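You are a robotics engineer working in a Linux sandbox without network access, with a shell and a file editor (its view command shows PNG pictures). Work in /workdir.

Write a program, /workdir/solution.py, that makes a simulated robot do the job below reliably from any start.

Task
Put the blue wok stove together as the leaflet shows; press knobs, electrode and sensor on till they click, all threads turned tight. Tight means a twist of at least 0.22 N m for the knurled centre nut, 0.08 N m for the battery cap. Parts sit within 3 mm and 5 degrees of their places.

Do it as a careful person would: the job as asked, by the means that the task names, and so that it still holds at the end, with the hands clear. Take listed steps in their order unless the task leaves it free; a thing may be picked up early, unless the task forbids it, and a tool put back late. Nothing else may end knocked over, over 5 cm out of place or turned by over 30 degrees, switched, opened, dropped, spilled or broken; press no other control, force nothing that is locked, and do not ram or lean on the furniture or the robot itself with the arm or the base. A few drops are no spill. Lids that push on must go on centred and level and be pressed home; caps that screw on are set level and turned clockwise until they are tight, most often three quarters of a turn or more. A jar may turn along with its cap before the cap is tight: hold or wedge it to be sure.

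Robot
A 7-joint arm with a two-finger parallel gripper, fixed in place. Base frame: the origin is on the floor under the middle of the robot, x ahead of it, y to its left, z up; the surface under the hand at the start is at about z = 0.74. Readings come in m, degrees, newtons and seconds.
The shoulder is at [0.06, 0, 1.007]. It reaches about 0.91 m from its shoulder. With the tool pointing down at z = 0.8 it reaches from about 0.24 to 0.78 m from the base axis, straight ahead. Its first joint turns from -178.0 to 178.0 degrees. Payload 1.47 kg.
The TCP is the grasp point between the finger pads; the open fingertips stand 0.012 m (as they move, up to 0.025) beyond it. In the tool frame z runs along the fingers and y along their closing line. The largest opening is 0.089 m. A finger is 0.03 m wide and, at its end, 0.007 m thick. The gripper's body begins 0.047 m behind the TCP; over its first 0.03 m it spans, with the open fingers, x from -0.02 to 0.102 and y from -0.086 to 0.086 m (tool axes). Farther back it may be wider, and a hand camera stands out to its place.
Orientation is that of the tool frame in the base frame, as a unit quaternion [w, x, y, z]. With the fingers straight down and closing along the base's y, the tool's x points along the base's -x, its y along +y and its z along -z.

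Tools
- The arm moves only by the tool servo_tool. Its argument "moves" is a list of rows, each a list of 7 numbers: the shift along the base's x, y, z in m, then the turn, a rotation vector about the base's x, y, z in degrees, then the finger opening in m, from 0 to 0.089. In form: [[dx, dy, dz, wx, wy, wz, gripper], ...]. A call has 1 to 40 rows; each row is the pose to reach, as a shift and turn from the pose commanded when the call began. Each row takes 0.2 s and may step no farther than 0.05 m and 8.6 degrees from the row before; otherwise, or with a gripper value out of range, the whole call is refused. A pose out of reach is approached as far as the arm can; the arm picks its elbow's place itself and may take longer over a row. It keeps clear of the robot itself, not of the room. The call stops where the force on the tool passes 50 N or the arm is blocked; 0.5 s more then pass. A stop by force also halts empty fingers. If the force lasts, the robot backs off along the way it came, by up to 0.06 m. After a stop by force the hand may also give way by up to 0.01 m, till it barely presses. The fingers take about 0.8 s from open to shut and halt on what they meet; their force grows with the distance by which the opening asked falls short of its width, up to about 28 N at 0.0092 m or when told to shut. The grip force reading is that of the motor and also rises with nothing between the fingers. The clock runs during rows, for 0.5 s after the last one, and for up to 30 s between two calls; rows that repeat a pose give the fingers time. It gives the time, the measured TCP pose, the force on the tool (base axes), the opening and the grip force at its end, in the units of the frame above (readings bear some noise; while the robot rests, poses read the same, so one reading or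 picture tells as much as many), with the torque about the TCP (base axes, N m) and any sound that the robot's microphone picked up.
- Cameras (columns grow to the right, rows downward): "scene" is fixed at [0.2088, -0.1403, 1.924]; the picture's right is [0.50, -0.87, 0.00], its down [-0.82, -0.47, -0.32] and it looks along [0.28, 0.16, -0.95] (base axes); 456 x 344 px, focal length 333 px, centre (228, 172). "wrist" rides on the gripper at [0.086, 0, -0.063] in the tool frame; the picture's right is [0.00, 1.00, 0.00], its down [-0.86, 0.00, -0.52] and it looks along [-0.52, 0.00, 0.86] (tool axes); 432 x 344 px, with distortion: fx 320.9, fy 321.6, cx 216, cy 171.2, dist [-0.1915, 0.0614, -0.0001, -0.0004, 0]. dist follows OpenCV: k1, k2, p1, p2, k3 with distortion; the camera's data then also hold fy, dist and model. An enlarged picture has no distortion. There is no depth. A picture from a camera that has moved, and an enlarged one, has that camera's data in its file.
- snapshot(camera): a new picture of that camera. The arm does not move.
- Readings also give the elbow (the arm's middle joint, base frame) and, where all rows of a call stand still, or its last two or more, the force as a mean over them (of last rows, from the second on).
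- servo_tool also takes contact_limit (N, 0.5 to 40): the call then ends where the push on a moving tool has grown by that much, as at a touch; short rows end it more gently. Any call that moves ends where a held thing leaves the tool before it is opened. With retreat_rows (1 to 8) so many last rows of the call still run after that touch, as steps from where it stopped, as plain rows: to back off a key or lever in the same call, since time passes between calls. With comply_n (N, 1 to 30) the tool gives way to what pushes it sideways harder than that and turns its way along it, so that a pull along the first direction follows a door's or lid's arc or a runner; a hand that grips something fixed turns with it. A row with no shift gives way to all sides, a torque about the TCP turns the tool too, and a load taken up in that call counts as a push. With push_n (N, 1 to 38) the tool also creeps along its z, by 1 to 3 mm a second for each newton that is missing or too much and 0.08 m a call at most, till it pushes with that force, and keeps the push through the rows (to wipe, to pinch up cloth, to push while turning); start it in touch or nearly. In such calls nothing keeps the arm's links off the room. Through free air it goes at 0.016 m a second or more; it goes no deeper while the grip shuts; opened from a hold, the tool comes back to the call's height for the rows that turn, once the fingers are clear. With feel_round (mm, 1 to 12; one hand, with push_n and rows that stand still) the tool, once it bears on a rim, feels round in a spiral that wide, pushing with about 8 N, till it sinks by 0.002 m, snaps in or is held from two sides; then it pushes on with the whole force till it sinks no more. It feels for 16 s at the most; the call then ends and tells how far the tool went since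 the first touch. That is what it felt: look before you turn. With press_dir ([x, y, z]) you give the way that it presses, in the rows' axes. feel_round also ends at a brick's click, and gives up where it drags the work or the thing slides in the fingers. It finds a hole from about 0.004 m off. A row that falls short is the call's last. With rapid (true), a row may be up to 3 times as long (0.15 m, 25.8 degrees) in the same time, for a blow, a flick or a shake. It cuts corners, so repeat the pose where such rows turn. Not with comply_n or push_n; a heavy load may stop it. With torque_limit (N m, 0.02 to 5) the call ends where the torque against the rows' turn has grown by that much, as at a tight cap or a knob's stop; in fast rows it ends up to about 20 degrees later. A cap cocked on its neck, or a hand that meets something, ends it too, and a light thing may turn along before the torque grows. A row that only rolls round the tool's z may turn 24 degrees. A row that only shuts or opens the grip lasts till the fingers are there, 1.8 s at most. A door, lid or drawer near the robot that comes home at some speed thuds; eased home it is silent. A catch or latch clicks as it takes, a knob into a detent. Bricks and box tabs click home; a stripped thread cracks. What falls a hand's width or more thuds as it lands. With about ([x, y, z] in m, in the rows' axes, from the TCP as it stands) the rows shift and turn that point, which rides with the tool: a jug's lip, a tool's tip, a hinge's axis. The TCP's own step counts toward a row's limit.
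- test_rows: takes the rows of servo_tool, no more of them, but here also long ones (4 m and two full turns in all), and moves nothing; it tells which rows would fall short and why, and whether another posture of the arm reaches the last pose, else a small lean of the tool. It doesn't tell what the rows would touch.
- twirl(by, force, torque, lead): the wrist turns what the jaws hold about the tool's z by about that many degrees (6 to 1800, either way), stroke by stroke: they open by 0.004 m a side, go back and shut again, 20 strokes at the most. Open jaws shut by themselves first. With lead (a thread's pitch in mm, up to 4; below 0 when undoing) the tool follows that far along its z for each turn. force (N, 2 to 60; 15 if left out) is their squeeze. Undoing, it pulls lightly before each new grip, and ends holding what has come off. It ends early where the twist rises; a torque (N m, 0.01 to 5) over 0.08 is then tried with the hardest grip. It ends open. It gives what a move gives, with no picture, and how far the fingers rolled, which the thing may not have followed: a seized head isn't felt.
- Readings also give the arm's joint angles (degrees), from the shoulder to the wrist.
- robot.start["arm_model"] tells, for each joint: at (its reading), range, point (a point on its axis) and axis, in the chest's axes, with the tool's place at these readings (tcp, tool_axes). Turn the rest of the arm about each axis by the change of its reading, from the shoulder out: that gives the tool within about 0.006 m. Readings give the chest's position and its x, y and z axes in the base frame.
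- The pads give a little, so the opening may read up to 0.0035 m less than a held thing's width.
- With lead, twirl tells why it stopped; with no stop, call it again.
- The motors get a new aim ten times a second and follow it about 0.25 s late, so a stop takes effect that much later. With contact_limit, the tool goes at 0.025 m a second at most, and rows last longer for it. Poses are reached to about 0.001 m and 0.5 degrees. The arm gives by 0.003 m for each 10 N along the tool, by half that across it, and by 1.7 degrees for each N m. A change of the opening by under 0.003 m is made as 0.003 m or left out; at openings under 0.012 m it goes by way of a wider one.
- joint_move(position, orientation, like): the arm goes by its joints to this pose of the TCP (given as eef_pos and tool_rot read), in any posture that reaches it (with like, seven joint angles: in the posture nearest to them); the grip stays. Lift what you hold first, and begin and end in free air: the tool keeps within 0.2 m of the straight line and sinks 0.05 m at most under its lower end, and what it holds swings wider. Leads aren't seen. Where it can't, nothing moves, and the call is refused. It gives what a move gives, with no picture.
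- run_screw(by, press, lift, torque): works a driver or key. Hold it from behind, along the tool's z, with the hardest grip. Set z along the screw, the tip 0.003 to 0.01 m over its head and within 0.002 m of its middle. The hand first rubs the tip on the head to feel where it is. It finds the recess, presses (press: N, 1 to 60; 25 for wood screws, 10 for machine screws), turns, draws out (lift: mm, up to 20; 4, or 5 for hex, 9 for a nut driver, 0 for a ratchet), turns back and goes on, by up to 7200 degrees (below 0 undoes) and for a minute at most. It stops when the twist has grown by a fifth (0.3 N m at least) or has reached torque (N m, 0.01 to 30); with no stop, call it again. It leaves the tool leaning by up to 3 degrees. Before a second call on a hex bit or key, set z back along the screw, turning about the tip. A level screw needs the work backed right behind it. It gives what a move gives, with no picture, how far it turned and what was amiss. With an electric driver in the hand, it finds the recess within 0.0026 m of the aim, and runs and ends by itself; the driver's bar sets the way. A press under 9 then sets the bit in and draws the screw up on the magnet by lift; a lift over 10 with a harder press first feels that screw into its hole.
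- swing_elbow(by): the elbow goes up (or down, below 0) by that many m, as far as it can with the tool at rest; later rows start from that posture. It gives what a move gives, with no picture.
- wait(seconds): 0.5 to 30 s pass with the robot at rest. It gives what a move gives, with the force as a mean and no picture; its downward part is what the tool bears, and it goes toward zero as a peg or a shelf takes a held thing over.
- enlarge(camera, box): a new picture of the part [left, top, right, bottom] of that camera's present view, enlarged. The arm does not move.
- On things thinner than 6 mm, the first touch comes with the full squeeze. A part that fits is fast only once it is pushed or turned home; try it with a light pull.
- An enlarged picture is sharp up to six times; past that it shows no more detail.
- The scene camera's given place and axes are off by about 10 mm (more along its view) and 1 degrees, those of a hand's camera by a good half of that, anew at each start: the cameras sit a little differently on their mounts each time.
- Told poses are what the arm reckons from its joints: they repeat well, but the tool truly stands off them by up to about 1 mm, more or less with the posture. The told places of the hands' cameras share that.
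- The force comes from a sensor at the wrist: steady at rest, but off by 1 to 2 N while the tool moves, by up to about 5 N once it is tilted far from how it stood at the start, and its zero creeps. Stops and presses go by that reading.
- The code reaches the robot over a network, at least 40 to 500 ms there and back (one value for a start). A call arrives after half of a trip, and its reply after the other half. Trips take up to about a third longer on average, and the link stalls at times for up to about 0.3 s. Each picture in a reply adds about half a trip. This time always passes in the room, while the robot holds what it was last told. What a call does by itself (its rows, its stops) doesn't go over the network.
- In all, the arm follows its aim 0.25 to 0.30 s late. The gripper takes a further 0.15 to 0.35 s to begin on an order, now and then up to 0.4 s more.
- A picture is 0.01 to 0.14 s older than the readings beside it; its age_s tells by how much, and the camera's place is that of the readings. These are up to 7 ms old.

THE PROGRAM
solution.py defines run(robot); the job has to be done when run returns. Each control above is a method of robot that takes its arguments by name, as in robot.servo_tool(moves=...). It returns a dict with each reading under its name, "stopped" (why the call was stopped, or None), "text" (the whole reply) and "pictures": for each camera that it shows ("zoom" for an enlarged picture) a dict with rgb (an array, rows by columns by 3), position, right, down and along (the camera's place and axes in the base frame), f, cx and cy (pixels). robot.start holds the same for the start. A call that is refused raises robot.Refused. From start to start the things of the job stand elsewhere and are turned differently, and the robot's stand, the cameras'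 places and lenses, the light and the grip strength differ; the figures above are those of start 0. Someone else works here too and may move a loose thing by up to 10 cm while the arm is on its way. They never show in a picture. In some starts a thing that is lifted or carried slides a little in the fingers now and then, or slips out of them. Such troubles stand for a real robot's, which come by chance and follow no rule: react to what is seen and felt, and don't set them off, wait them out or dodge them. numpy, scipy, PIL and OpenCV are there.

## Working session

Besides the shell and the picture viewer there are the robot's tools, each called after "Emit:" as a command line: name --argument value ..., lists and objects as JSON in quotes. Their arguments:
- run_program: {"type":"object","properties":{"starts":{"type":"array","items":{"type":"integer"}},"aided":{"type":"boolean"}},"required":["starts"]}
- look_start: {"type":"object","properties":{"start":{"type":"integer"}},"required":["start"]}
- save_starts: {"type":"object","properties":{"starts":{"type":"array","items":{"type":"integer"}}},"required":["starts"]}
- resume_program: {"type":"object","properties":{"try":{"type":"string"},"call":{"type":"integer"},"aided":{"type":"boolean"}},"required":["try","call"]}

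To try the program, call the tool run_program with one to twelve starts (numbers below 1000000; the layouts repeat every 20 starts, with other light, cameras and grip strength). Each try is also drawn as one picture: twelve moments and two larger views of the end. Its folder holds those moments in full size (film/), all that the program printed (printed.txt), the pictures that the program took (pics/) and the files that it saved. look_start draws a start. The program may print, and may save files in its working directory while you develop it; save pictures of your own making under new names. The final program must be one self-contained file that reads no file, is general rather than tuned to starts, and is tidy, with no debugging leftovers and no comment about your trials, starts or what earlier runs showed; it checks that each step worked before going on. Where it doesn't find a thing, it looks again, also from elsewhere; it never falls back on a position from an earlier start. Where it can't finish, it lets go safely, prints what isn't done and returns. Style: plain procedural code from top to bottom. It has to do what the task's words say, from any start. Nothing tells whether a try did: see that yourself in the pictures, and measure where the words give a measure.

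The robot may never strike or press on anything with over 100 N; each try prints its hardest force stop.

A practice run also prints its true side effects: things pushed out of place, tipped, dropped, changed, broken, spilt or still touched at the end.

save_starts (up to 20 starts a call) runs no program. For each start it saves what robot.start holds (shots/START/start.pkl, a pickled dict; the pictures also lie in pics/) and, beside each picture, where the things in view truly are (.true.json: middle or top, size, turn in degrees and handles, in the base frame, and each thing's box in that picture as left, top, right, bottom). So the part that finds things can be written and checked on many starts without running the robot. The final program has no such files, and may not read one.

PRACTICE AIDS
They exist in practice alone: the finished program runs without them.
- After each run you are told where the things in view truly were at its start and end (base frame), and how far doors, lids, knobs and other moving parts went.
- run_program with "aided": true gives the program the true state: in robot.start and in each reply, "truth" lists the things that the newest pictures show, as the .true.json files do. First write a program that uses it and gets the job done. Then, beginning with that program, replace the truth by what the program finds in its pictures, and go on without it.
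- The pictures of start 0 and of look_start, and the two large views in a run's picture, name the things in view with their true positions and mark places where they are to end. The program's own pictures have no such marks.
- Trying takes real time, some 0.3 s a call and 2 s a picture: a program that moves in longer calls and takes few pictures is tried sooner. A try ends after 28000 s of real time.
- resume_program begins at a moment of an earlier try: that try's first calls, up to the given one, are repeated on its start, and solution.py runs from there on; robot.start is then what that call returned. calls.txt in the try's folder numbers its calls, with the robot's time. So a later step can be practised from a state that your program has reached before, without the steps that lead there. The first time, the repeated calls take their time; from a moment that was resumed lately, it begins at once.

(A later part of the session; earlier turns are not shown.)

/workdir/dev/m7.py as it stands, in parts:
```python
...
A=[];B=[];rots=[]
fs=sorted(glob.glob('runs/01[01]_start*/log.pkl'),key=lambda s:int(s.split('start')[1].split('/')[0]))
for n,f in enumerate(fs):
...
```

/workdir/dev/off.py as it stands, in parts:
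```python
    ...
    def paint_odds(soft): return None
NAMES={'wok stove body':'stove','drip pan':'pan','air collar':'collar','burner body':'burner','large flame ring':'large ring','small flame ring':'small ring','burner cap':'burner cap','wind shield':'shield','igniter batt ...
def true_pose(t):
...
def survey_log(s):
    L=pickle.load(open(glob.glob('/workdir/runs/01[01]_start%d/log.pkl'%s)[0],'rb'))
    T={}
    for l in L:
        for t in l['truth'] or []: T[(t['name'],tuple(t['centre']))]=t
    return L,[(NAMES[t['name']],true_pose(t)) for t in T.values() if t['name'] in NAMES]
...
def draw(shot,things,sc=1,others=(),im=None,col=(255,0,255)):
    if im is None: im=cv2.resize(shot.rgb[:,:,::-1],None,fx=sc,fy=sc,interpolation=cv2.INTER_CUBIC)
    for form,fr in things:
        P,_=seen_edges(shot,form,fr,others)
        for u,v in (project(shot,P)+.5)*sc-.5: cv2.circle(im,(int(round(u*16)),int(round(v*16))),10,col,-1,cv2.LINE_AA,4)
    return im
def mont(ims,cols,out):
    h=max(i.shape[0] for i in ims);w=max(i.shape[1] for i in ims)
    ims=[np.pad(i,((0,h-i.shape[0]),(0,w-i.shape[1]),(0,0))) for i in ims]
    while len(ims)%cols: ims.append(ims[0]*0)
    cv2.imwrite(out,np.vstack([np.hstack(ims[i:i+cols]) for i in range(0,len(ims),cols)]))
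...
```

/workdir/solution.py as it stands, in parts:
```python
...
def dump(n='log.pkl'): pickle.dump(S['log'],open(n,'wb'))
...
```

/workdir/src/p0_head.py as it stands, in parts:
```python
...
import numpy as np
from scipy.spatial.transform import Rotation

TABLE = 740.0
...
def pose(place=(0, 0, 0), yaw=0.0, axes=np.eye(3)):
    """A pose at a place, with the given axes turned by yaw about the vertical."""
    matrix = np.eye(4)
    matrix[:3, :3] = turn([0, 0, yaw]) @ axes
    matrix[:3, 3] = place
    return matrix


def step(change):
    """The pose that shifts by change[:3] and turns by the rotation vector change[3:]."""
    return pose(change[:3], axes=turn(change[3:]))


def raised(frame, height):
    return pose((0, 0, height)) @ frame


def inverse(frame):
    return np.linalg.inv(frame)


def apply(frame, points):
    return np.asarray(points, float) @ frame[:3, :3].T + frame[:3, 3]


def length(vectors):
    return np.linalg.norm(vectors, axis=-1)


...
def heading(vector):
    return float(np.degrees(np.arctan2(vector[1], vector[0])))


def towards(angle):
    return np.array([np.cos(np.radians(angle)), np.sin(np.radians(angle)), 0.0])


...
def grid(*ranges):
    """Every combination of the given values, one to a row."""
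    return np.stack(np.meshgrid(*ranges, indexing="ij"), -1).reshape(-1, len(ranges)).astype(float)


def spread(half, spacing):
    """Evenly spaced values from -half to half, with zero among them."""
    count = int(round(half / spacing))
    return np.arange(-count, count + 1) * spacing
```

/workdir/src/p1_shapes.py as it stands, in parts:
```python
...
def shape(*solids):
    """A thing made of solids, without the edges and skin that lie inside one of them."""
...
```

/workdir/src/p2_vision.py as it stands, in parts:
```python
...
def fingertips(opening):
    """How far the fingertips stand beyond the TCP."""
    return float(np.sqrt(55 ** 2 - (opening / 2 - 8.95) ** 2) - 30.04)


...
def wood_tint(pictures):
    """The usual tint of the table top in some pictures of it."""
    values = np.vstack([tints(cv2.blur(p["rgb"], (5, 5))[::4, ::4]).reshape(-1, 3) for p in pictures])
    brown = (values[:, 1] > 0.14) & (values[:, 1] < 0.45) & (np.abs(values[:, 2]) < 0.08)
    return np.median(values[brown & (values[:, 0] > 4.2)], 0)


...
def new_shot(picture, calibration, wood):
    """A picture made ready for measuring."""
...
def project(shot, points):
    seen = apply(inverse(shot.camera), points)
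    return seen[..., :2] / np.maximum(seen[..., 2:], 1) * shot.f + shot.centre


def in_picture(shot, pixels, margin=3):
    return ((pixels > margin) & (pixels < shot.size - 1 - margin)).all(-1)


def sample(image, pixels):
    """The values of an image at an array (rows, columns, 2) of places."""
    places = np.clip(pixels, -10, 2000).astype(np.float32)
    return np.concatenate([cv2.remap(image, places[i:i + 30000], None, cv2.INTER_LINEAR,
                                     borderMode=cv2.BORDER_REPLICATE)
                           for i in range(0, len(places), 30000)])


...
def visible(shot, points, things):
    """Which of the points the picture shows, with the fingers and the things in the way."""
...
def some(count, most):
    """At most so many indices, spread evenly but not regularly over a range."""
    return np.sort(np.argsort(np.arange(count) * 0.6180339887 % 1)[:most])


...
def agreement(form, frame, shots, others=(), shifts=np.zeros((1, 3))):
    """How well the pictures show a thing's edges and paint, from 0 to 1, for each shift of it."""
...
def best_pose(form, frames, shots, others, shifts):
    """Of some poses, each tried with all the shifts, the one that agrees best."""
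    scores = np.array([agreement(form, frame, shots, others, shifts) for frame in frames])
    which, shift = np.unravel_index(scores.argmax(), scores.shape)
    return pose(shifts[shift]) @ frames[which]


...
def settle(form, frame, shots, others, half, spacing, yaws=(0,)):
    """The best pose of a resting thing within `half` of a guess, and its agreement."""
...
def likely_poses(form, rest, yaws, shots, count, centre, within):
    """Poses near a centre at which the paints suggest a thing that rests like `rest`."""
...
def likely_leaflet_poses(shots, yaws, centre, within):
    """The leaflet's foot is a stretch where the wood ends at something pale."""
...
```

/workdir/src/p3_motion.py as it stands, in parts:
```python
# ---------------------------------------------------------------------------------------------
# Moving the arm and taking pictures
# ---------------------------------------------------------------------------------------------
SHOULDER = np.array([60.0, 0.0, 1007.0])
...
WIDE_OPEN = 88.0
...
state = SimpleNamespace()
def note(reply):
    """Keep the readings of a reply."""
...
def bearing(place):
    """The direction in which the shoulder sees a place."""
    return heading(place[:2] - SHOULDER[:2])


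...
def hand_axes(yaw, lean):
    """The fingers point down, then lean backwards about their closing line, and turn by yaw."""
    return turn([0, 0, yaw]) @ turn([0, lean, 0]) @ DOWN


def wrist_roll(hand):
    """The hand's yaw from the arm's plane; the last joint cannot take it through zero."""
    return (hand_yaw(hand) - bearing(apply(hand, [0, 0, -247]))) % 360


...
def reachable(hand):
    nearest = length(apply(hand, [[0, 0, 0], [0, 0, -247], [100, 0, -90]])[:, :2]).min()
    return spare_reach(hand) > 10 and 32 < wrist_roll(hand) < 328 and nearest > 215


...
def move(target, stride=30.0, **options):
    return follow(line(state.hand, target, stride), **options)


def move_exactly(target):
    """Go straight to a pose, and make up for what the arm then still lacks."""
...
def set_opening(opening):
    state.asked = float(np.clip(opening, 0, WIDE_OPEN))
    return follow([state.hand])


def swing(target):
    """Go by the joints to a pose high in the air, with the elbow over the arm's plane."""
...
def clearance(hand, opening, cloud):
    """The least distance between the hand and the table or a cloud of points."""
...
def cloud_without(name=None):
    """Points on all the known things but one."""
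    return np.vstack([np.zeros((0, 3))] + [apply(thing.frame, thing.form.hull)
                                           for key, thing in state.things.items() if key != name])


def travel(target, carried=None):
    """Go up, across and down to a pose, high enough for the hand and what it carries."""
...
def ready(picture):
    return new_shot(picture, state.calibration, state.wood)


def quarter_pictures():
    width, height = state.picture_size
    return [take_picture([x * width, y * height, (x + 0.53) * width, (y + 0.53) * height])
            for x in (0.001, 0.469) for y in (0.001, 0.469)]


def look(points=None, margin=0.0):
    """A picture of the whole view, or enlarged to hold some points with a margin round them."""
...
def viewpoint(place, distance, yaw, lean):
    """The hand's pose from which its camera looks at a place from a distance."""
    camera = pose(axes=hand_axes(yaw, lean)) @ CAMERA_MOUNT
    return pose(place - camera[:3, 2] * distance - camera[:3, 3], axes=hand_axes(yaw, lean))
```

```bash
cd /workdir && sed -i 's/return spare_reach(hand) > 10 and 32 < wrist_roll(hand) < 328 and nearest > 215/return spare_reach(hand) > 10 and 10 < wrist_roll(hand) < 350 and nearest > 215/' src/p3_motion.py && cat > src/p4_survey.py <<'EOF'

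# ---------------------------------------------------------------------------------------------
# Finding the things, and how the camera sits on the hand
# ---------------------------------------------------------------------------------------------

FOUND = 0.35
ALL_ROUND = np.arange(0, 360, 8)
ON_TABLE = pose((0, 0, TABLE))
LOOSE_KINDS = ["shield", "pan", "burner", "large ring", "small ring", "knob", "nut", "collar",
               "battery", "burner cap", "battery cap"]
COPIES = {"knob": 3, "support": 4}


def names_of(kind):
    return [f"{kind} {n + 1}" for n in range(COPIES[kind])] if kind in COPIES else [kind]


def kind_of(name):
    return name.rstrip(" 0123456789")


def remember(name, frame):
    state.things[name] = SimpleNamespace(form=SHAPES[kind_of(name)], frame=frame)


def neighbours(name, frame):
    """The other known things that may hide some of a thing at a pose."""
    radius = SHAPES[kind_of(name)].radius
    return [(thing.form, thing.frame) for key, thing in state.things.items()
            if key not in (name, "leaflet")
            and length((thing.frame - frame)[:2, 3]) < thing.form.radius + radius + 110]


def from_above(place, distance=580):
    """Four pictures of the table round a place, or none if the arm cannot get there."""
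    angle = bearing(place)
    if not swing(viewpoint([*place[:2], TABLE], distance, angle + 180, 31.2)):
        return []
    return quarter_pictures()


def table_bearing():
    """The direction of the blue things in the scene camera's picture."""
    picture = state.robot.snapshot(camera="scene")["pictures"]["scene"]
    shot = new_shot(picture, np.eye(4), wood_tint([picture]))
    places = grid(spread(900, 8), spread(900, 8), [TABLE])
    places = places[np.abs(length(places[:, :2] - SHOULDER[:2]) - 525) < 275]
    places = places[in_picture(shot, project(shot, places))]
    blue = places[sample(shot.paints[BLUE], project(shot, places)[:, None])[:, 0] > 128]
    return float(np.median([bearing(place) for place in blue])) if len(blue) else 0.0


def survey(middle, turns=(-54, -18, 18, 54), radius=520):
    """Sets of pictures from a row of places over the table."""
    views = [from_above(SHOULDER + radius * towards(middle + angle)) for angle in turns]
    return [view for view in views if view]


def stove_in(shots, guess):
    """The stove's pose as one view shows it, free to lean and rise, and its agreement."""
    form = SHAPES["stove"]
    frame, _ = settle(form, guess, shots, (), 24, 3, (-6, -3, 0, 3, 6))
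    frame = fit(form, frame, shots, (10, 10, 15, 1, 1, 2), reaches=(12, 8, 4))
    return frame, float(agreement(form, frame, shots)[0])


def find_stove(views):
    """The stove's rough pose in a survey, or None."""
    form = SHAPES["stove"]
    shots = [shot for view in views for shot in view]
    for guess in likely_poses(form, ON_TABLE, ALL_ROUND, shots, 3, SHOULDER, 850):
        view = min(views, key=lambda view: length((view[0].camera - guess)[:2, 3]))
        frame, score = stove_in(view, guess)
        trace('stove', vec(frame), score)  #DBG
        if score > 0.45:
            return pose((*frame[:2, 3], TABLE), heading(frame[:3, 0]))
    return None


def calibrate(views, guess):
    """Find how the camera sits on the hand from views of the stove; gives the stove's pose."""
    form = SHAPES["stove"]
    corners = grid((-150, 100), (-100, 100), [55])
    seen = []
    for view in views:
        if visible_share(view, form, guess) > 0.7:
            frame, score = stove_in(view, guess)
            trace('  view', vec(frame), score)  #DBG
            if score > 0.45:
                seen.append((view, apply(inverse(view[0].camera) @ frame, corners)))
    if len(seen) < 3:
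        return None

    def misfits(change):
        stove = apply(guess @ step([*change[:2], 0, 0, 0, change[2]]), corners)
        gaps = [apply(view[0].told @ step(change[3:]), points) - stove for view, points in seen]
        return np.r_[np.ravel(gaps), change[3:] / [4, 4, 8, 0.7, 0.7, 0.7]]

    change = least_squares(misfits, np.zeros(9), loss="soft_l1").x
    shots = [shot for view, _ in seen for shot in view]
    for shot in shots:
        shot.camera = shot.told @ step(change[3:])
    frame = fit(form, guess @ step([*change[:2], 0, 0, 0, change[2]]), shots, (5, 5, 0, 0, 0, 2),
                reaches=(6, 4, 3, 2), camera_freedom=(5, 5, 9, 1, 1, 1))
    state.calibration = inverse(shots[0].told) @ shots[0].camera
    for view in views:
        for shot in view:
            shot.camera = shot.told @ state.calibration
    trace('calibrated', change[3:], vec(state.calibration), vec(frame), agreement(form, frame, shots))  #DBG
    return frame if agreement(form, frame, shots)[0] > 0.5 else None


def visible_share(shots, form, frame):
    points = apply(frame, form.hull[some(len(form.hull), 200)])
    return np.any([visible(shot, points, ()) for shot in shots], 0).mean()


def views_round(stove):
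    """Sets of close pictures of the stove from four sides."""
    middle = apply(stove, [-35, 0, 50])
    views = []
    for roll in (45, 135, 225, 315):
        if swing(viewpoint(middle, 310, bearing(middle) + roll, 0)):
            views.append([ready(picture) for picture in quarter_pictures()])
    return views


def unoccupied(name, frame):
    """Whether no other known thing stands where a thing is thought to be."""
    form = SHAPES[kind_of(name)]
    cloud = cloud_without(name)
    cloud = apply(inverse(frame), cloud[cloud[:, 2] < TABLE + 60])
    low, high = form.hull.min(0) * 0.65, form.hull.max(0) * 0.65
    return not ((cloud[:, :2] > low[:2]) & (cloud[:, :2] < high[:2])).all(1).any()


def find_on_table(name, shots, centre=SHOULDER, within=950):
    """Search pictures for a thing that stands on the table, and remember where it is."""
    kind = kind_of(name)
    form = SHAPES[kind]
    yaws = {"rack": ALL_ROUND, "holder": ALL_ROUND[ALL_ROUND < 180]}.get(kind, [0])
    half, spacing = (8, 2) if form.radius < 50 else (12, 3) if len(yaws) > 1 else (24, 3)
    best, best_score = None, FOUND
    for guess in likely_poses(form, ON_TABLE, yaws, shots, 8 if form.radius < 50 else 3, centre, within):
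        if best_score < 0.65 and unoccupied(name, guess):
            frame, score = settle(form, guess, shots, neighbours(name, guess), half, spacing,
                                  (0,) if len(yaws) == 1 else (-6, -3, 0, 3, 6))
            if score > best_score and unoccupied(name, frame):
                best, best_score = frame, score
    if best is not None:
        remember(name, best)
    trace('  found', name, None if best is None else vec(best)[[0, 1, 5]], round(best_score, 2))  #DBG
    return best is not None


def find_supports(shots, names):
    """Find which way round the rack stands, and the supports that are in it."""
    rack, form = state.things["rack"], SHAPES["support"]
    ways = []
    for frame in (rack.frame, rack.frame @ pose((-44, 0, 0), 180)):
        found = []
        for place in RACK_PLACES:
            others = [(rack.form, frame)] + [(form, frame @ p) for p in RACK_PLACES if p is not place]
            found.append(settle(form, frame @ place, shots, others, 4, 1.3, (-1.5, 1.5)))
        ways.append((frame, sorted(found, key=lambda item: -item[1])[:len(names)]))
    rack.frame, found = max(ways, key=lambda way: sum(score for _, score in way[1]))
    found.sort(key=lambda item: length(item[0][:2, 3] - SHOULDER[:2]))
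    for name, (frame, score) in zip(names, found):
        trace('  found', name, vec(frame)[[0, 1, 5]], round(score, 2))  #DBG
        if score > 0.25:
            remember(name, frame)


def find_probe(name, shots):
    """Find the hole of the holder in which the electrode or the sensor stands."""
    holder = state.things["holder"]
    frame, score = max((settle(SHAPES[name], holder.frame @ place, shots, [(holder.form, holder.frame)], 3, 1)
                        for place in HOLDER_PLACES), key=lambda item: item[1])
    trace('  found', name, vec(frame)[[0, 1, 5]], round(score, 2))  #DBG
    if score > 0.3:
        remember(name, frame)


def find_leaflet(shots):
    stove = state.things["stove"].frame[:3, 3]
    form, behind = SHAPES["leaflet"], stove + 270 * towards(bearing(stove))
    for guess in likely_leaflet_poses(shots, bearing(stove) + spread(48, 3), behind, 260):
        frame = fit(form, guess, shots, (20, 20, 0, 0, 0, 5), reaches=(20, 12, 6, 3))
        if agreement(form, frame, shots)[0] > 0.5:
            remember("leaflet", frame)
            trace('  found leaflet', vec(frame)[[0, 1, 5]])  #DBG
            return


def find_things(shots, wanted):
    """Search pictures for those of the wanted things whose places are not known."""
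    def missing(kind):
        return [name for name in names_of(kind) if name in wanted and name not in state.things]

    if missing("leaflet"):
        find_leaflet(shots)
    for kind in ["rack", "holder"] + LOOSE_KINDS:
        for name in missing(kind):
            find_on_table(name, shots)
        if kind == "rack" and "rack" in state.things and missing("support"):
            find_supports(shots, missing("support"))
        if kind == "holder" and "holder" in state.things:
            for name in missing("electrode") + missing("sensor"):
                find_probe(name, shots)


def look_over_table(wanted):
    """Find the stove, calibrate the camera on it, and find all the other things."""
    move(raised(state.hand, max(0, TABLE + 380 - state.hand[2, 3])))
    middle = table_bearing()
    views = []
    for turns, radius in (((-54, -18, 18, 54), 520), ((-72, -36, 0, 36, 72), 450),
                          ((-45, -10, 25, 60), 570)):
        pictures = survey(middle, turns, radius)
        if not views:
            state.wood = wood_tint(sum(pictures, []))
        views += [[ready(picture) for picture in view] for view in pictures]
        if "stove" not in state.things:
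            stove = find_stove(views)
            if stove is not None:
                stove = calibrate(views + views_round(stove), stove)
            if stove is None:
                continue
            remember("stove", stove)
        find_things(sum(views, []), wanted)
        if all(name in state.things for name in wanted):
            break

EOF
sed -i 's/^from scipy.spatial.transform import Rotation/from scipy.optimize import least_squares\nfrom scipy.spatial.transform import Rotation/' src/p0_head.py
cat > src/p5_job.py <<'EOF'

# ---------------------------------------------------------------------------------------------
# Picking and placing
# ---------------------------------------------------------------------------------------------

def part(seat, entry, tips, width, wall=0.0, shifts=(0,), play=6.0, ending="set"):
    """How a kind of part is handled.

    seat, entry: the height of its foot when it is home, and when it first meets the stove.
    tips, width: how far over its foot the fingertips grip it, and how wide it is there.
    wall: how far from its axis that is, for a part that is held by its wall.
    shifts: where across the pads it may be held.  play: how much wider the fingers open.
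    """
    return SimpleNamespace(seat=seat, entry=entry, tips=tips, width=width, wall=wall, shifts=shifts,
                           play=play, ending=ending)


PARTS = {
    "pan": part(45.5, 104, 5, 5.6, wall=63),
    "collar": part(48.5, 104, 3, 30),
    "burner": part(66.5, 104, 17, 35.5),
    "nut": part(94.5, 104, 3, 33.6, ending="screw"),
    "large ring": part(77.5, 116, 8, 16.8, wall=52.6),
    "small ring": part(81.5, 116, 8, 56, play=4),
    "burner cap": part(108.5, 116, 2.5, 42),
    "electrode": part(52.5, 64, 22, 13, shifts=(0, -6, 6), ending="click"),
    "sensor": part(52.5, 64, 22, 13, shifts=(0, -6, 6), ending="click"),
    "shield": part(40, 108, 34, 5.5, wall=94.85),
    "support": part(40, 66, 72, 6),
    "battery": part(40, 72, 35, 14.4),
    "battery cap": part(58, 90, 16, 29.6, ending="screw"),
    "knob": part(47, 60, 4, 33.4, ending="click"),
}
THREADS = {"nut": (2.0, 0.32), "battery cap": (2.0, 0.13)}
LEANS = (0, 7, -7, 14, -14, 20, -20, 26, -26, 32, -32)


def steps():
    """The parts in the leaflet's order, each with its place on the stove."""
    order = [(name, pose()) for name in ("pan", "collar", "burner", "nut", "large ring",
                                         "small ring", "burner cap")]
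    order += [(name, pose((*place, 0))) for name, place in SOCKETS.items()]
    order += [("shield", pose()), *zip(names_of("support"), SLOTS)]
    order += [(name, pose((*TUBE, 0))) for name in ("battery", "battery cap")]
    order += [(name, pose((*place, 0))) for name, place in zip(names_of("knob"), VALVES)]
    return [(name, raised(place, PARTS[kind_of(name)].seat)) for name, place in order]


def grip_on(spec, lean, side, shift):
    """The hand's pose in the frame of a part that it holds."""
    tips = spec.tips + 16 * abs(np.sin(np.radians(lean)))
    return (pose((shift, side * spec.wall, tips), axes=hand_axes(0, lean))
            @ pose((0, 0, -fingertips(spec.width))))


def awkwardness(hand, opening, rise, cloud):
    """A cost for coming down to a pose from a height over it; infinite if that cannot be done."""
    if not (reachable(hand) and reachable(raised(hand, rise))):
        return np.inf
    gap = min(clearance(raised(hand, height), opening, cloud) for height in (0, 30))
    roll = abs(wrist_roll(hand) - 180)
    return 20 / min(gap, 16) + roll / 120 + max(0, roll - 140) / 5 if gap > 0.7 else np.inf


def pick_opening(spec):
    return spec.width + spec.play + 8


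def plan(name, seat, square=False):
    """The best hand poses for taking a part and for putting it at a seat, or None."""
    thing, spec = state.things[name], PARTS[kind_of(name)]
    cloud = cloud_without(name)
    near_thing, near_seat = (cloud[length(cloud[:, :2] - frame[:2, 3]) < 270]
                             for frame in (thing.frame, seat))
    flat = kind_of(name) == "support"
    spins = [pose(yaw=yaw) for yaw in range(0, 360, 180 if flat else 10)]
    best, best_cost = None, np.inf
    for lean, side, shift in grid((0,) if square else LEANS, (1, -1) if spec.wall else (0,), spec.shifts):
        cost = abs(lean) / 4 + abs(shift) / 6
        if cost + 2.5 > best_cost:
            continue
        grip = grip_on(spec, lean, side, shift)
        picks, puts = ([frame @ spin @ grip for spin in spins] for frame in (thing.frame, seat))
        pick_costs = np.array([awkwardness(hand, pick_opening(spec), 70, near_thing) for hand in picks])
        if np.isinf(pick_costs).all():
            continue
        put_costs = np.array([awkwardness(hand, spec.width + spec.play, spec.entry - spec.seat + 25, near_seat)
                              for hand in puts])
        costs = cost + pick_costs[:, None] + put_costs
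        if flat:
            costs[~np.eye(2, dtype=bool)] = np.inf
        if costs.min() < best_cost:
            i, j = np.unravel_index(costs.argmin(), costs.shape)
            best, best_cost = (picks[i], puts[j]), costs.min()
            info = (lean, side, shift, round(wrist_roll(picks[i])), round(wrist_roll(puts[j])), round(clearance(picks[i], pick_opening(spec), near_thing), 1), round(clearance(puts[j], spec.width + spec.play, near_seat), 1))  #DBG
    trace('  plan', name, best and [float(x) for x in info], round(best_cost, 1))  #DBG
    return best


def look_at(name, frame=None, margin=10.0):
    thing = state.things[name]
    return look(apply(thing.frame if frame is None else frame, thing.form.hull), margin)


def held_pose(name, shot, guess):
    """The pose of a part between the fingers that a picture shows best, near a guess."""
    form = state.things[name].form
    pads = state.hand @ pose((0, 0, 15))
    others = neighbours(name, guess)
    frame = fit(form, guess, [shot], (3, 1, 3, 1, 3, 1), others, pads, reaches=(8, 5, 3, 2))
    return frame, float(agreement(form, frame, [shot], others)[0])


def pick_up(name, hand):
    thing, spec = state.things[name], PARTS[kind_of(name)]
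    grip = inverse(thing.frame) @ hand
    rise = thing.form.height - spec.tips + 25
    state.asked = pick_opening(spec)
    if not travel(raised(hand, rise)):
        return False
    shot = look_at(name)
    flat = kind_of(name) == "support"
    frame, score = settle(thing.form, thing.frame, [shot], neighbours(name, thing.frame), 5, 0.7,
                          (-1, 1) if flat else (0,))
    trace('  hover', vec(inverse(thing.frame) @ frame)[[0, 1, 5]], round(score, 2), truth_gap(name, frame))  #DBG
    keep(shot, name + ' hover', [(thing.form, frame)])  #DBG
    if score < 0.25:
        return False
    thing.frame = frame
    hand = frame @ grip
    move_exactly(raised(hand, rise - 20))
    reply = move(hand, 4, contact_limit=7)
    trace('  down', vec(inverse(hand) @ state.hand), state.force)  #DBG
    if reply["stopped"]:
        move(raised(state.hand, rise))
        return False
    set_opening(0)
    trace('  shut', round(state.opening, 1), state.reply['grasp_force'], state.force, vec(inverse(hand) @ state.hand))  #DBG
    shot = look_at(name)
    others = neighbours(name, frame)
    thing.frame = fit(thing.form, frame, [shot], (1, 1, 0, 0, 0, flat), others)
    state.in_hand = inverse(state.hand) @ thing.frame
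    seen, score = held_pose(name, shot, thing.frame)
    state.seen_in_hand = inverse(state.hand) @ seen
    state.gripped_width = state.opening
    trace('  held', vec(state.in_hand @ grip), 'free', vec(state.seen_in_hand @ inverse(state.in_hand)), round(score, 2))  #DBG
    keep(shot, name + ' held', [(thing.form, thing.frame)])  #DBG
    move(raised(state.hand, 35), 7)
    trace('  lifted', round(state.opening, 1), state.force, state.reply['wrist_torque'])  #DBG
    return True


def put_in(name, place, hand):
    thing, spec = state.things[name], PARTS[kind_of(name)]
    stove = state.things["stove"]
    above = spec.entry - spec.seat
    if not travel(raised(hand, above + 14), name):
        return False
    thing.frame = state.hand @ state.in_hand
    shot = look()
    frame, score = settle(stove.form, stove.frame, [shot], neighbours("stove", stove.frame), 3, 0.75, (-0.2, 0.2))
    trace('  stove', vec(inverse(stove.frame) @ frame)[[0, 1, 5]], round(score, 2), 'width', round(state.opening, 1))  #DBG
    keep(shot, name + ' stove', [(stove.form, frame), (thing.form, thing.frame)])  #DBG
    stove.frame = frame
    shot = look_at(name)
    seen, score = held_pose(name, shot, state.hand @ state.seen_in_hand)
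    slide = inverse(state.hand) @ seen @ inverse(state.seen_in_hand)
    trace('  slide', vec(pose((0, 0, -15)) @ slide @ pose((0, 0, 15))), round(score, 2), truth_gap(name, state.hand @ state.in_hand))  #DBG
    keep(shot, name + ' carried', [(thing.form, seen)])  #DBG
    state.in_hand = slide @ state.in_hand
    seat = stove.frame @ place
    if kind_of(name) != "support":
        seat = seat @ pose(yaw=heading((state.hand @ state.in_hand)[:3, 0]) - heading(seat[:3, 0]))
    hand = seat @ inverse(state.in_hand)
    move_exactly(raised(hand, above + 3))
    reply = move(raised(hand, -10), 2, contact_limit=8)
    trace('  lowered', vec(inverse(seat) @ state.hand @ state.in_hand), state.force)  #DBG
    if spec.ending == "click":
        reply = move(raised(state.hand, -20), 1.5, contact_limit=25)
        trace('  pressed', vec(inverse(seat) @ state.hand @ state.in_hand), state.force, reply['text'])  #DBG
    if spec.ending == "screw":
        lead, torque = THREADS[name]
        for _ in range(2):
            before = state.hand
            reply = note(state.robot.twirl(by=1440, force=20, torque=torque, lead=lead))
            trace('  twirled', vec(inverse(before) @ state.hand), reply['text'])  #DBG
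            if reply["stopped"]:
                break
    set_opening(spec.width + spec.play)
    move(raised(state.hand, thing.form.height - spec.tips + 25), 10)
    thing.frame = seat
    shot = look_at(name)
    others = neighbours(name, seat)
    frame = best_pose(thing.form, [seat], [shot], others, grid([0], [0], spread(14, 0.5)))
    frame = fit(thing.form, frame, [shot], (1, 1, 2, 1, 1, 0), others)
    trace('  ended', vec(inverse(seat) @ frame), agreement(thing.form, frame, [shot], others), truth_gap(name, seat))  #DBG
    keep(shot, name + ' ended', [(thing.form, frame)])  #DBG
    return True


def run(robot):
    state.robot, state.things, state.offset = robot, {}, np.zeros(3)
    state.calibration, state.asked = np.eye(4), WIDE_OPEN
    wrist = robot.start["pictures"]["wrist"]
    state.picture_size, state.focal = np.array(wrist["rgb"].shape[1::-1], float), wrist["f"]
    note(robot.start)
    order = steps()
    look_over_table([name for name, _ in order] + ["rack", "holder", "leaflet"])
    for name, place in order:
        trace('==', name, state.reply['clock'])  #DBG
        hands = plan(name, state.things["stove"].frame @ place, PARTS[kind_of(name)].ending == "screw")
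        if not (hands and pick_up(name, hands[0]) and put_in(name, place, hands[1])):
            print("failed", name)
            break
EOF
cat > src/dbg.py <<'EOF'


# ---- debugging (not part of the final program)
import pickle, time
np.set_printoptions(precision=2, suppress=True, linewidth=200)
_LOG = dict(pictures=[], kept=[], lines=[])
_TRUE = {'wok stove body': 'stove', 'drip pan': 'pan', 'air collar': 'collar', 'burner body': 'burner', 'large flame ring': 'large ring', 'small flame ring': 'small ring', 'burner cap': 'burner cap', 'wind shield': 'shield', 'igniter battery': 'battery', 'pan support': 'support', 'knurled centre nut': 'nut', 'spark electrode': 'electrode', 'flame sensor': 'sensor', 'battery cap': 'battery cap', 'valve knob': 'knob'}
def vec(T): return np.r_[T[:3, 3], Rotation.from_matrix(T[:3, :3]).as_rotvec(degrees=True)]
def trace(*a):
    with open('trace.txt', 'a') as f: print(*a, file=f)
def record(picture):
    _LOG['pictures'].append(dict(picture, truth=state.truth, cal=state.calibration, wood=getattr(state, 'wood', None), things={k: t.frame for k, t in state.things.items()}))
def keep(shot, label, things):
    _LOG['kept'].append((len(_LOG['pictures']) - 1, label, [([k for k, v in SHAPES.items() if v is f][0], T) for f, T in things]))
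def truth_gap(name, frame):
    mid = apply(frame, SHAPES[kind_of(name)].middle)
    c = [t for t in state.truth or [] if _TRUE.get(t['name']) == kind_of(name)]
    if not c: return ''
    t = min(c, key=lambda t: length(np.array(t['centre']) * 1000 - mid))
    return 'TRUE %s tilt %s z %s' % (np.array(t['centre']) * 1000 - mid, t['tilt'], [round(z * 1000 - TABLE) for z in t['foot_top_z']])
_run = run
def run(robot):
    import traceback
    try: _run(robot)
    except Exception:
        trace(traceback.format_exc()); print('CRASH', traceback.format_exc()[-600:])
    finally:
        trace('END', state.reply['clock'], 'cpu', round(time.process_time()))
        pickle.dump(_LOG, open('log.pkl', 'wb'))
EOF
cat > dev/build.py <<'EOF'
import sys,glob,re
src=''.join(open(p).read() for p in sorted(glob.glob('/workdir/src/p[0-9]*.py')))
if len(sys.argv)>1 and sys.argv[1]=='final':
    src=''.join(l for l in src.splitlines(True) if '#DBG' not in l)
else:
    src+=open('/workdir/src/dbg.py').read()
    for extra in sys.argv[1:]: src+=open(extra).read()
src=re.sub(r'\n{4,}','\n\n\n',src)
compile(src,'solution.py','exec')
open('/workdir/solution.py','w').write(src); print(len(src.splitlines()),'lines')
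EOF
cat > dev/kept.py <<'EOF'
# usage: kept.py rundir out cols scale pattern|idx...
exec(open('/workdir/dev/off.py').read())
import re
L=pickle.load(open(glob.glob('/workdir/runs/'+sys.argv[1]+'*/log.pkl')[0],'rb')); sc=float(sys.argv[4]); ims=[]
def shot_of(i):
    p=L['pictures'][i]; z=new_shot(p,p['cal'],p['wood'] if p['wood'] is not None else np.array([4.7,.26,0])); z.rgb=p['rgb']; return z
for a in sys.argv[5:]:
    if re.fullmatch(r'\d+(-\d+)?',a):
        r=list(map(int,a.split('-'))); items=[(i,'',[]) for i in range(r[0],min(r[-1]+1,len(L['pictures'])))]
    else: items=[k for k in L['kept'] if re.search(a,k[1])]
    for i,label,things in items:
        z=shot_of(i); im=draw(z,[(SHAPES[k],T) for k,T in things],sc)
        cv2.putText(im,f'{i} {label}',(3,15),0,0.5,(0,255,255),1); ims.append(im)
mont(ims,int(sys.argv[3]),sys.argv[2])
EOF
python3 dev/build.py && cat > /tmp/t.py <<'EOF'
import pickle,glob,sys,time,os
os.chdir('/tmp')
exec(open('/workdir/solution.py').read())
trace=print
o={}; exec(open('/workdir/dev/off.py').read(),o)
for s in map(int,sys.argv[1:]):
    L,T=o['survey_log'](s); t=time.time()
    for l in L: l['pic']['opening']=l['width']*1000
    state.things={}; state.calibration=np.eye(4); state.wood=wood_tint([l['pic'] for l in L if l['name']=='tile'])
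    Z=[ready(l['pic']) for l in L if l['name']=='tile']; views=[Z[i:i+4] for i in range(0,16,4)]
    st=find_stove(views)
    st=calibrate(views+[[ready(l['pic'])] for l in L if l['name']=='stove'],st); remember('stove',st)
    find_things(Z,[n for n,_ in steps()]+['rack','holder','leaflet']); print(time.time()-t)
    for name,place in steps():
        plan(name,st@place,PARTS[kind_of(name)].ending=='screw'); state.things[name].frame=st@place
    print(time.time()-t)
EOF
python3 /tmp/t.py 6
```

```text
1381 lines
stove [ 474.52 -295.62  760.6     0.86    0.32  -51.82] 0.7449076976904289
  view [ 474.52 -295.61  760.6     0.89    0.33  -51.82] 0.7448585004504561
  view [ 469.18 -300.33  758.53    0.49    0.7   -51.66] 0.6939346589101957
  view [ 479.76 -294.66  762.38    0.51    0.28  -51.72] 0.6891102290470699
  view [ 477.39 -307.01  762.02    0.11   -0.23  -51.87] 0.6468716010882019
  view [ 480.07 -310.64  750.32   -3.73    0.26  -52.99] 0.26159040754134844
  view [ 483.41 -302.71  761.07   -0.11    0.57  -51.96] 0.6372396638828134
  view [ 479.44 -302.51  760.6    -0.47   -1.01  -51.92] 0.590929092118275
calibrated [-0.81 -5.5  20.14  0.51  0.46 -0.3 ] [-0.79 -6.3  20.88  0.4   0.47 -0.28] [ 480.91 -304.74  740.      0.      0.    -51.42] [0.69]
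  found leaflet [ 564.34 -476.19  -43.61]
  found rack [ 223.5  -616.15  119.74] 0.56
  found support 1 [ 292.39 -627.29  -60.11] 0.46
  found support 2 [ 261.17 -645.    -60.01] 0.51
  found support 3 [ 230.03 -662.94  -60.03] 0.52
  found support 4 [ 198.92 -680.92  -60.08] 0.6
  found holder [ 128.83 -430.94   39.39] 0.75
  found electrode [ 167.27 -399.52   39.39] 0.45
  found sensor [ 128.66 -431.22   39.39] 0.5
  found shield [819.92 -96.36   0.  ] 0.83
  found pan [520.8    1.83   0.  ] 0.87
  found burner [ 316.75 -483.01    0.  ] 0.79
  found large ring [681.87 115.86   0.  ] 0.77
  found small ring [ 633.22 -174.33    0.  ] 0.82
  found knob 1 [ 186.02 -260.57    0.  ] 0.8
  found knob 2 [  98.03 -341.11    0.  ] 0.79
  found knob 3 [ 186.27 -529.93    0.  ] 0.78
  found nut [ 227.17 -210.15    0.  ] 0.85
  found collar [609.78 -78.74   0.  ] 0.81
  found battery [ 284.61 -342.8     0.  ] 0.56
  found burner cap [ 283.9  -153.98    0.  ] 0.67
  found battery cap [  16.8  -406.82    0.  ] 0.47
17.612541913986206
  plan pan [0.0, -1.0, 0.0, 182.0, 188.0, 25.0, 4.7] 5.5
  plan collar [0.0, 0.0, 0.0, 178.0, 184.0, 25.0, 3.2] 7.5
  plan burner [0.0, 0.0, 0.0, 182.0, 184.0, 25.0, 12.8] 2.9
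  plan nut [0.0, 0.0, 0.0, 151.0, 184.0, 15.7, 4.3] 6.2
  plan large ring [0.0, 1.0, 0.0, 184.0, 180.0, 25.0, 4.1] 6.2
  plan small ring [0.0, 0.0, 0.0, 177.0, 254.0, 24.8, 2.3] 10.5
  plan burner cap [0.0, 0.0, 0.0, 185.0, 184.0, 25.0, 8.4] 3.7
  plan electrode [0.0, 0.0, -6.0, 184.0, 246.0, 11.1, 7.8] 6.0
  plan sensor [0.0, 0.0, 6.0, 180.0, 264.0, 11.1, 7.8] 6.1
  plan shield [0.0, -1.0, 0.0, 222.0, 227.0, 25.0, 14.1] 3.4
  plan support 1 [0.0, 0.0, 0.0, 190.0, 204.0, 8.9, 12.1] 4.2
  plan support 2 [0.0, 0.0, 0.0, 193.0, 129.0, 8.9, 12.1] 4.4
  plan support 3 [0.0, 0.0, 0.0, 196.0, 287.0, 8.9, 12.1] 4.9
  plan support 4 [7.0, 0.0, 0.0, 199.0, 35.0, 25.0, 12.1] 7.1
  plan battery [-7.0, 0.0, 0.0, 177.0, 181.0, 18.3, 4.3] 7.7
  plan battery cap [0.0, 0.0, 0.0, 176.0, 181.0, 25.0, 7.4] 4.0
  plan knob 1 [0.0, 0.0, 0.0, 184.0, 197.0, 25.0, 10.6] 3.3
  plan knob 2 [0.0, 0.0, 0.0, 184.0, 104.0, 25.0, 11.5] 3.7
  plan knob 3 [0.0, 0.0, 0.0, 177.0, 212.0, 25.0, 11.5] 3.3
38.1450309753418
```

Emit:
run_program --starts '[0]' --aided true

```text
start 0: the program ran to its end; ended at 523 s after 225 calls; force stops 0; side effects: ws shield is still touched; picture: runs/012_start0/film.png
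truly, at the start (base frame, m): wok stove body middle [0.534, 0.03, 0.792], turned -90.0 degrees; drip pan middle [0.425, 0.277, 0.749], turned -9.0 degrees; air collar middle [0.546, 0.216, 0.749], turned -117.0 degrees; burner body middle [0.652, -0.185, 0.754], turned -91.0 degrees; large flame ring middle [0.417, 0.441, 0.753], turned 102.0 degrees; small flame ring middle [0.668, 0.218, 0.75], turned -83.0 degrees; burner cap middle [0.45, -0.138, 0.748], turned 16.0 degrees; wind shield middle [0.689, 0.395, 0.77], turned 23.0 degrees; igniter battery middle [0.553, -0.138, 0.765], turned -33.0 degrees; pan support middle [0.644, -0.34, 0.803], turned -15.0 degrees; pan support middle [0.635, -0.375, 0.803], turned -15.0 degrees; pan support middle [0.625, -0.409, 0.803], turned -15.0 degrees; pan support middle [0.616, -0.444, 0.803], turned -15.0 degrees; knurled centre nut middle [0.543, -0.247, 0.75], turned -177.0 degrees; battery cap middle [0.523, -0.339, 0.757], turned 107.0 degrees; valve knob middle [0.346, -0.223, 0.751], turned 158.0 degrees
truly, at the end (base frame, m): wok stove body middle [0.534, 0.03, 0.792], turned -90.0 degrees; drip pan middle [0.56, 0.029, 0.795], turned -29.0 degrees; burner body middle [0.56, 0.031, 0.821], turned -68.0 degrees; large flame ring middle [0.559, 0.03, 0.832], turned 52.0 degrees; small flame ring middle [0.56, 0.03, 0.833], turned -72.0 degrees; burner cap middle [0.56, 0.03, 0.857], turned 76.0 degrees; wind shield middle [0.689, 0.395, 0.897], turned 24.0 degrees; pan support middle [0.644, -0.34, 0.803], turned -15.0 degrees; pan support middle [0.635, -0.375, 0.803], turned -15.0 degrees; pan support middle [0.625, -0.409, 0.803], turned -15.0 degrees; pan support middle [0.616, -0.444, 0.803], turned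 -15.0 degrees; battery cap middle [0.523, -0.339, 0.757], turned 107.0 degrees; valve knob middle [0.346, -0.223, 0.751], turned 158.0 degrees; valve knob middle [0.452, -0.453, 0.751], turned 56.0 degrees; valve knob middle [0.374, -0.352, 0.751], turned 134.0 degrees
failed shield
```

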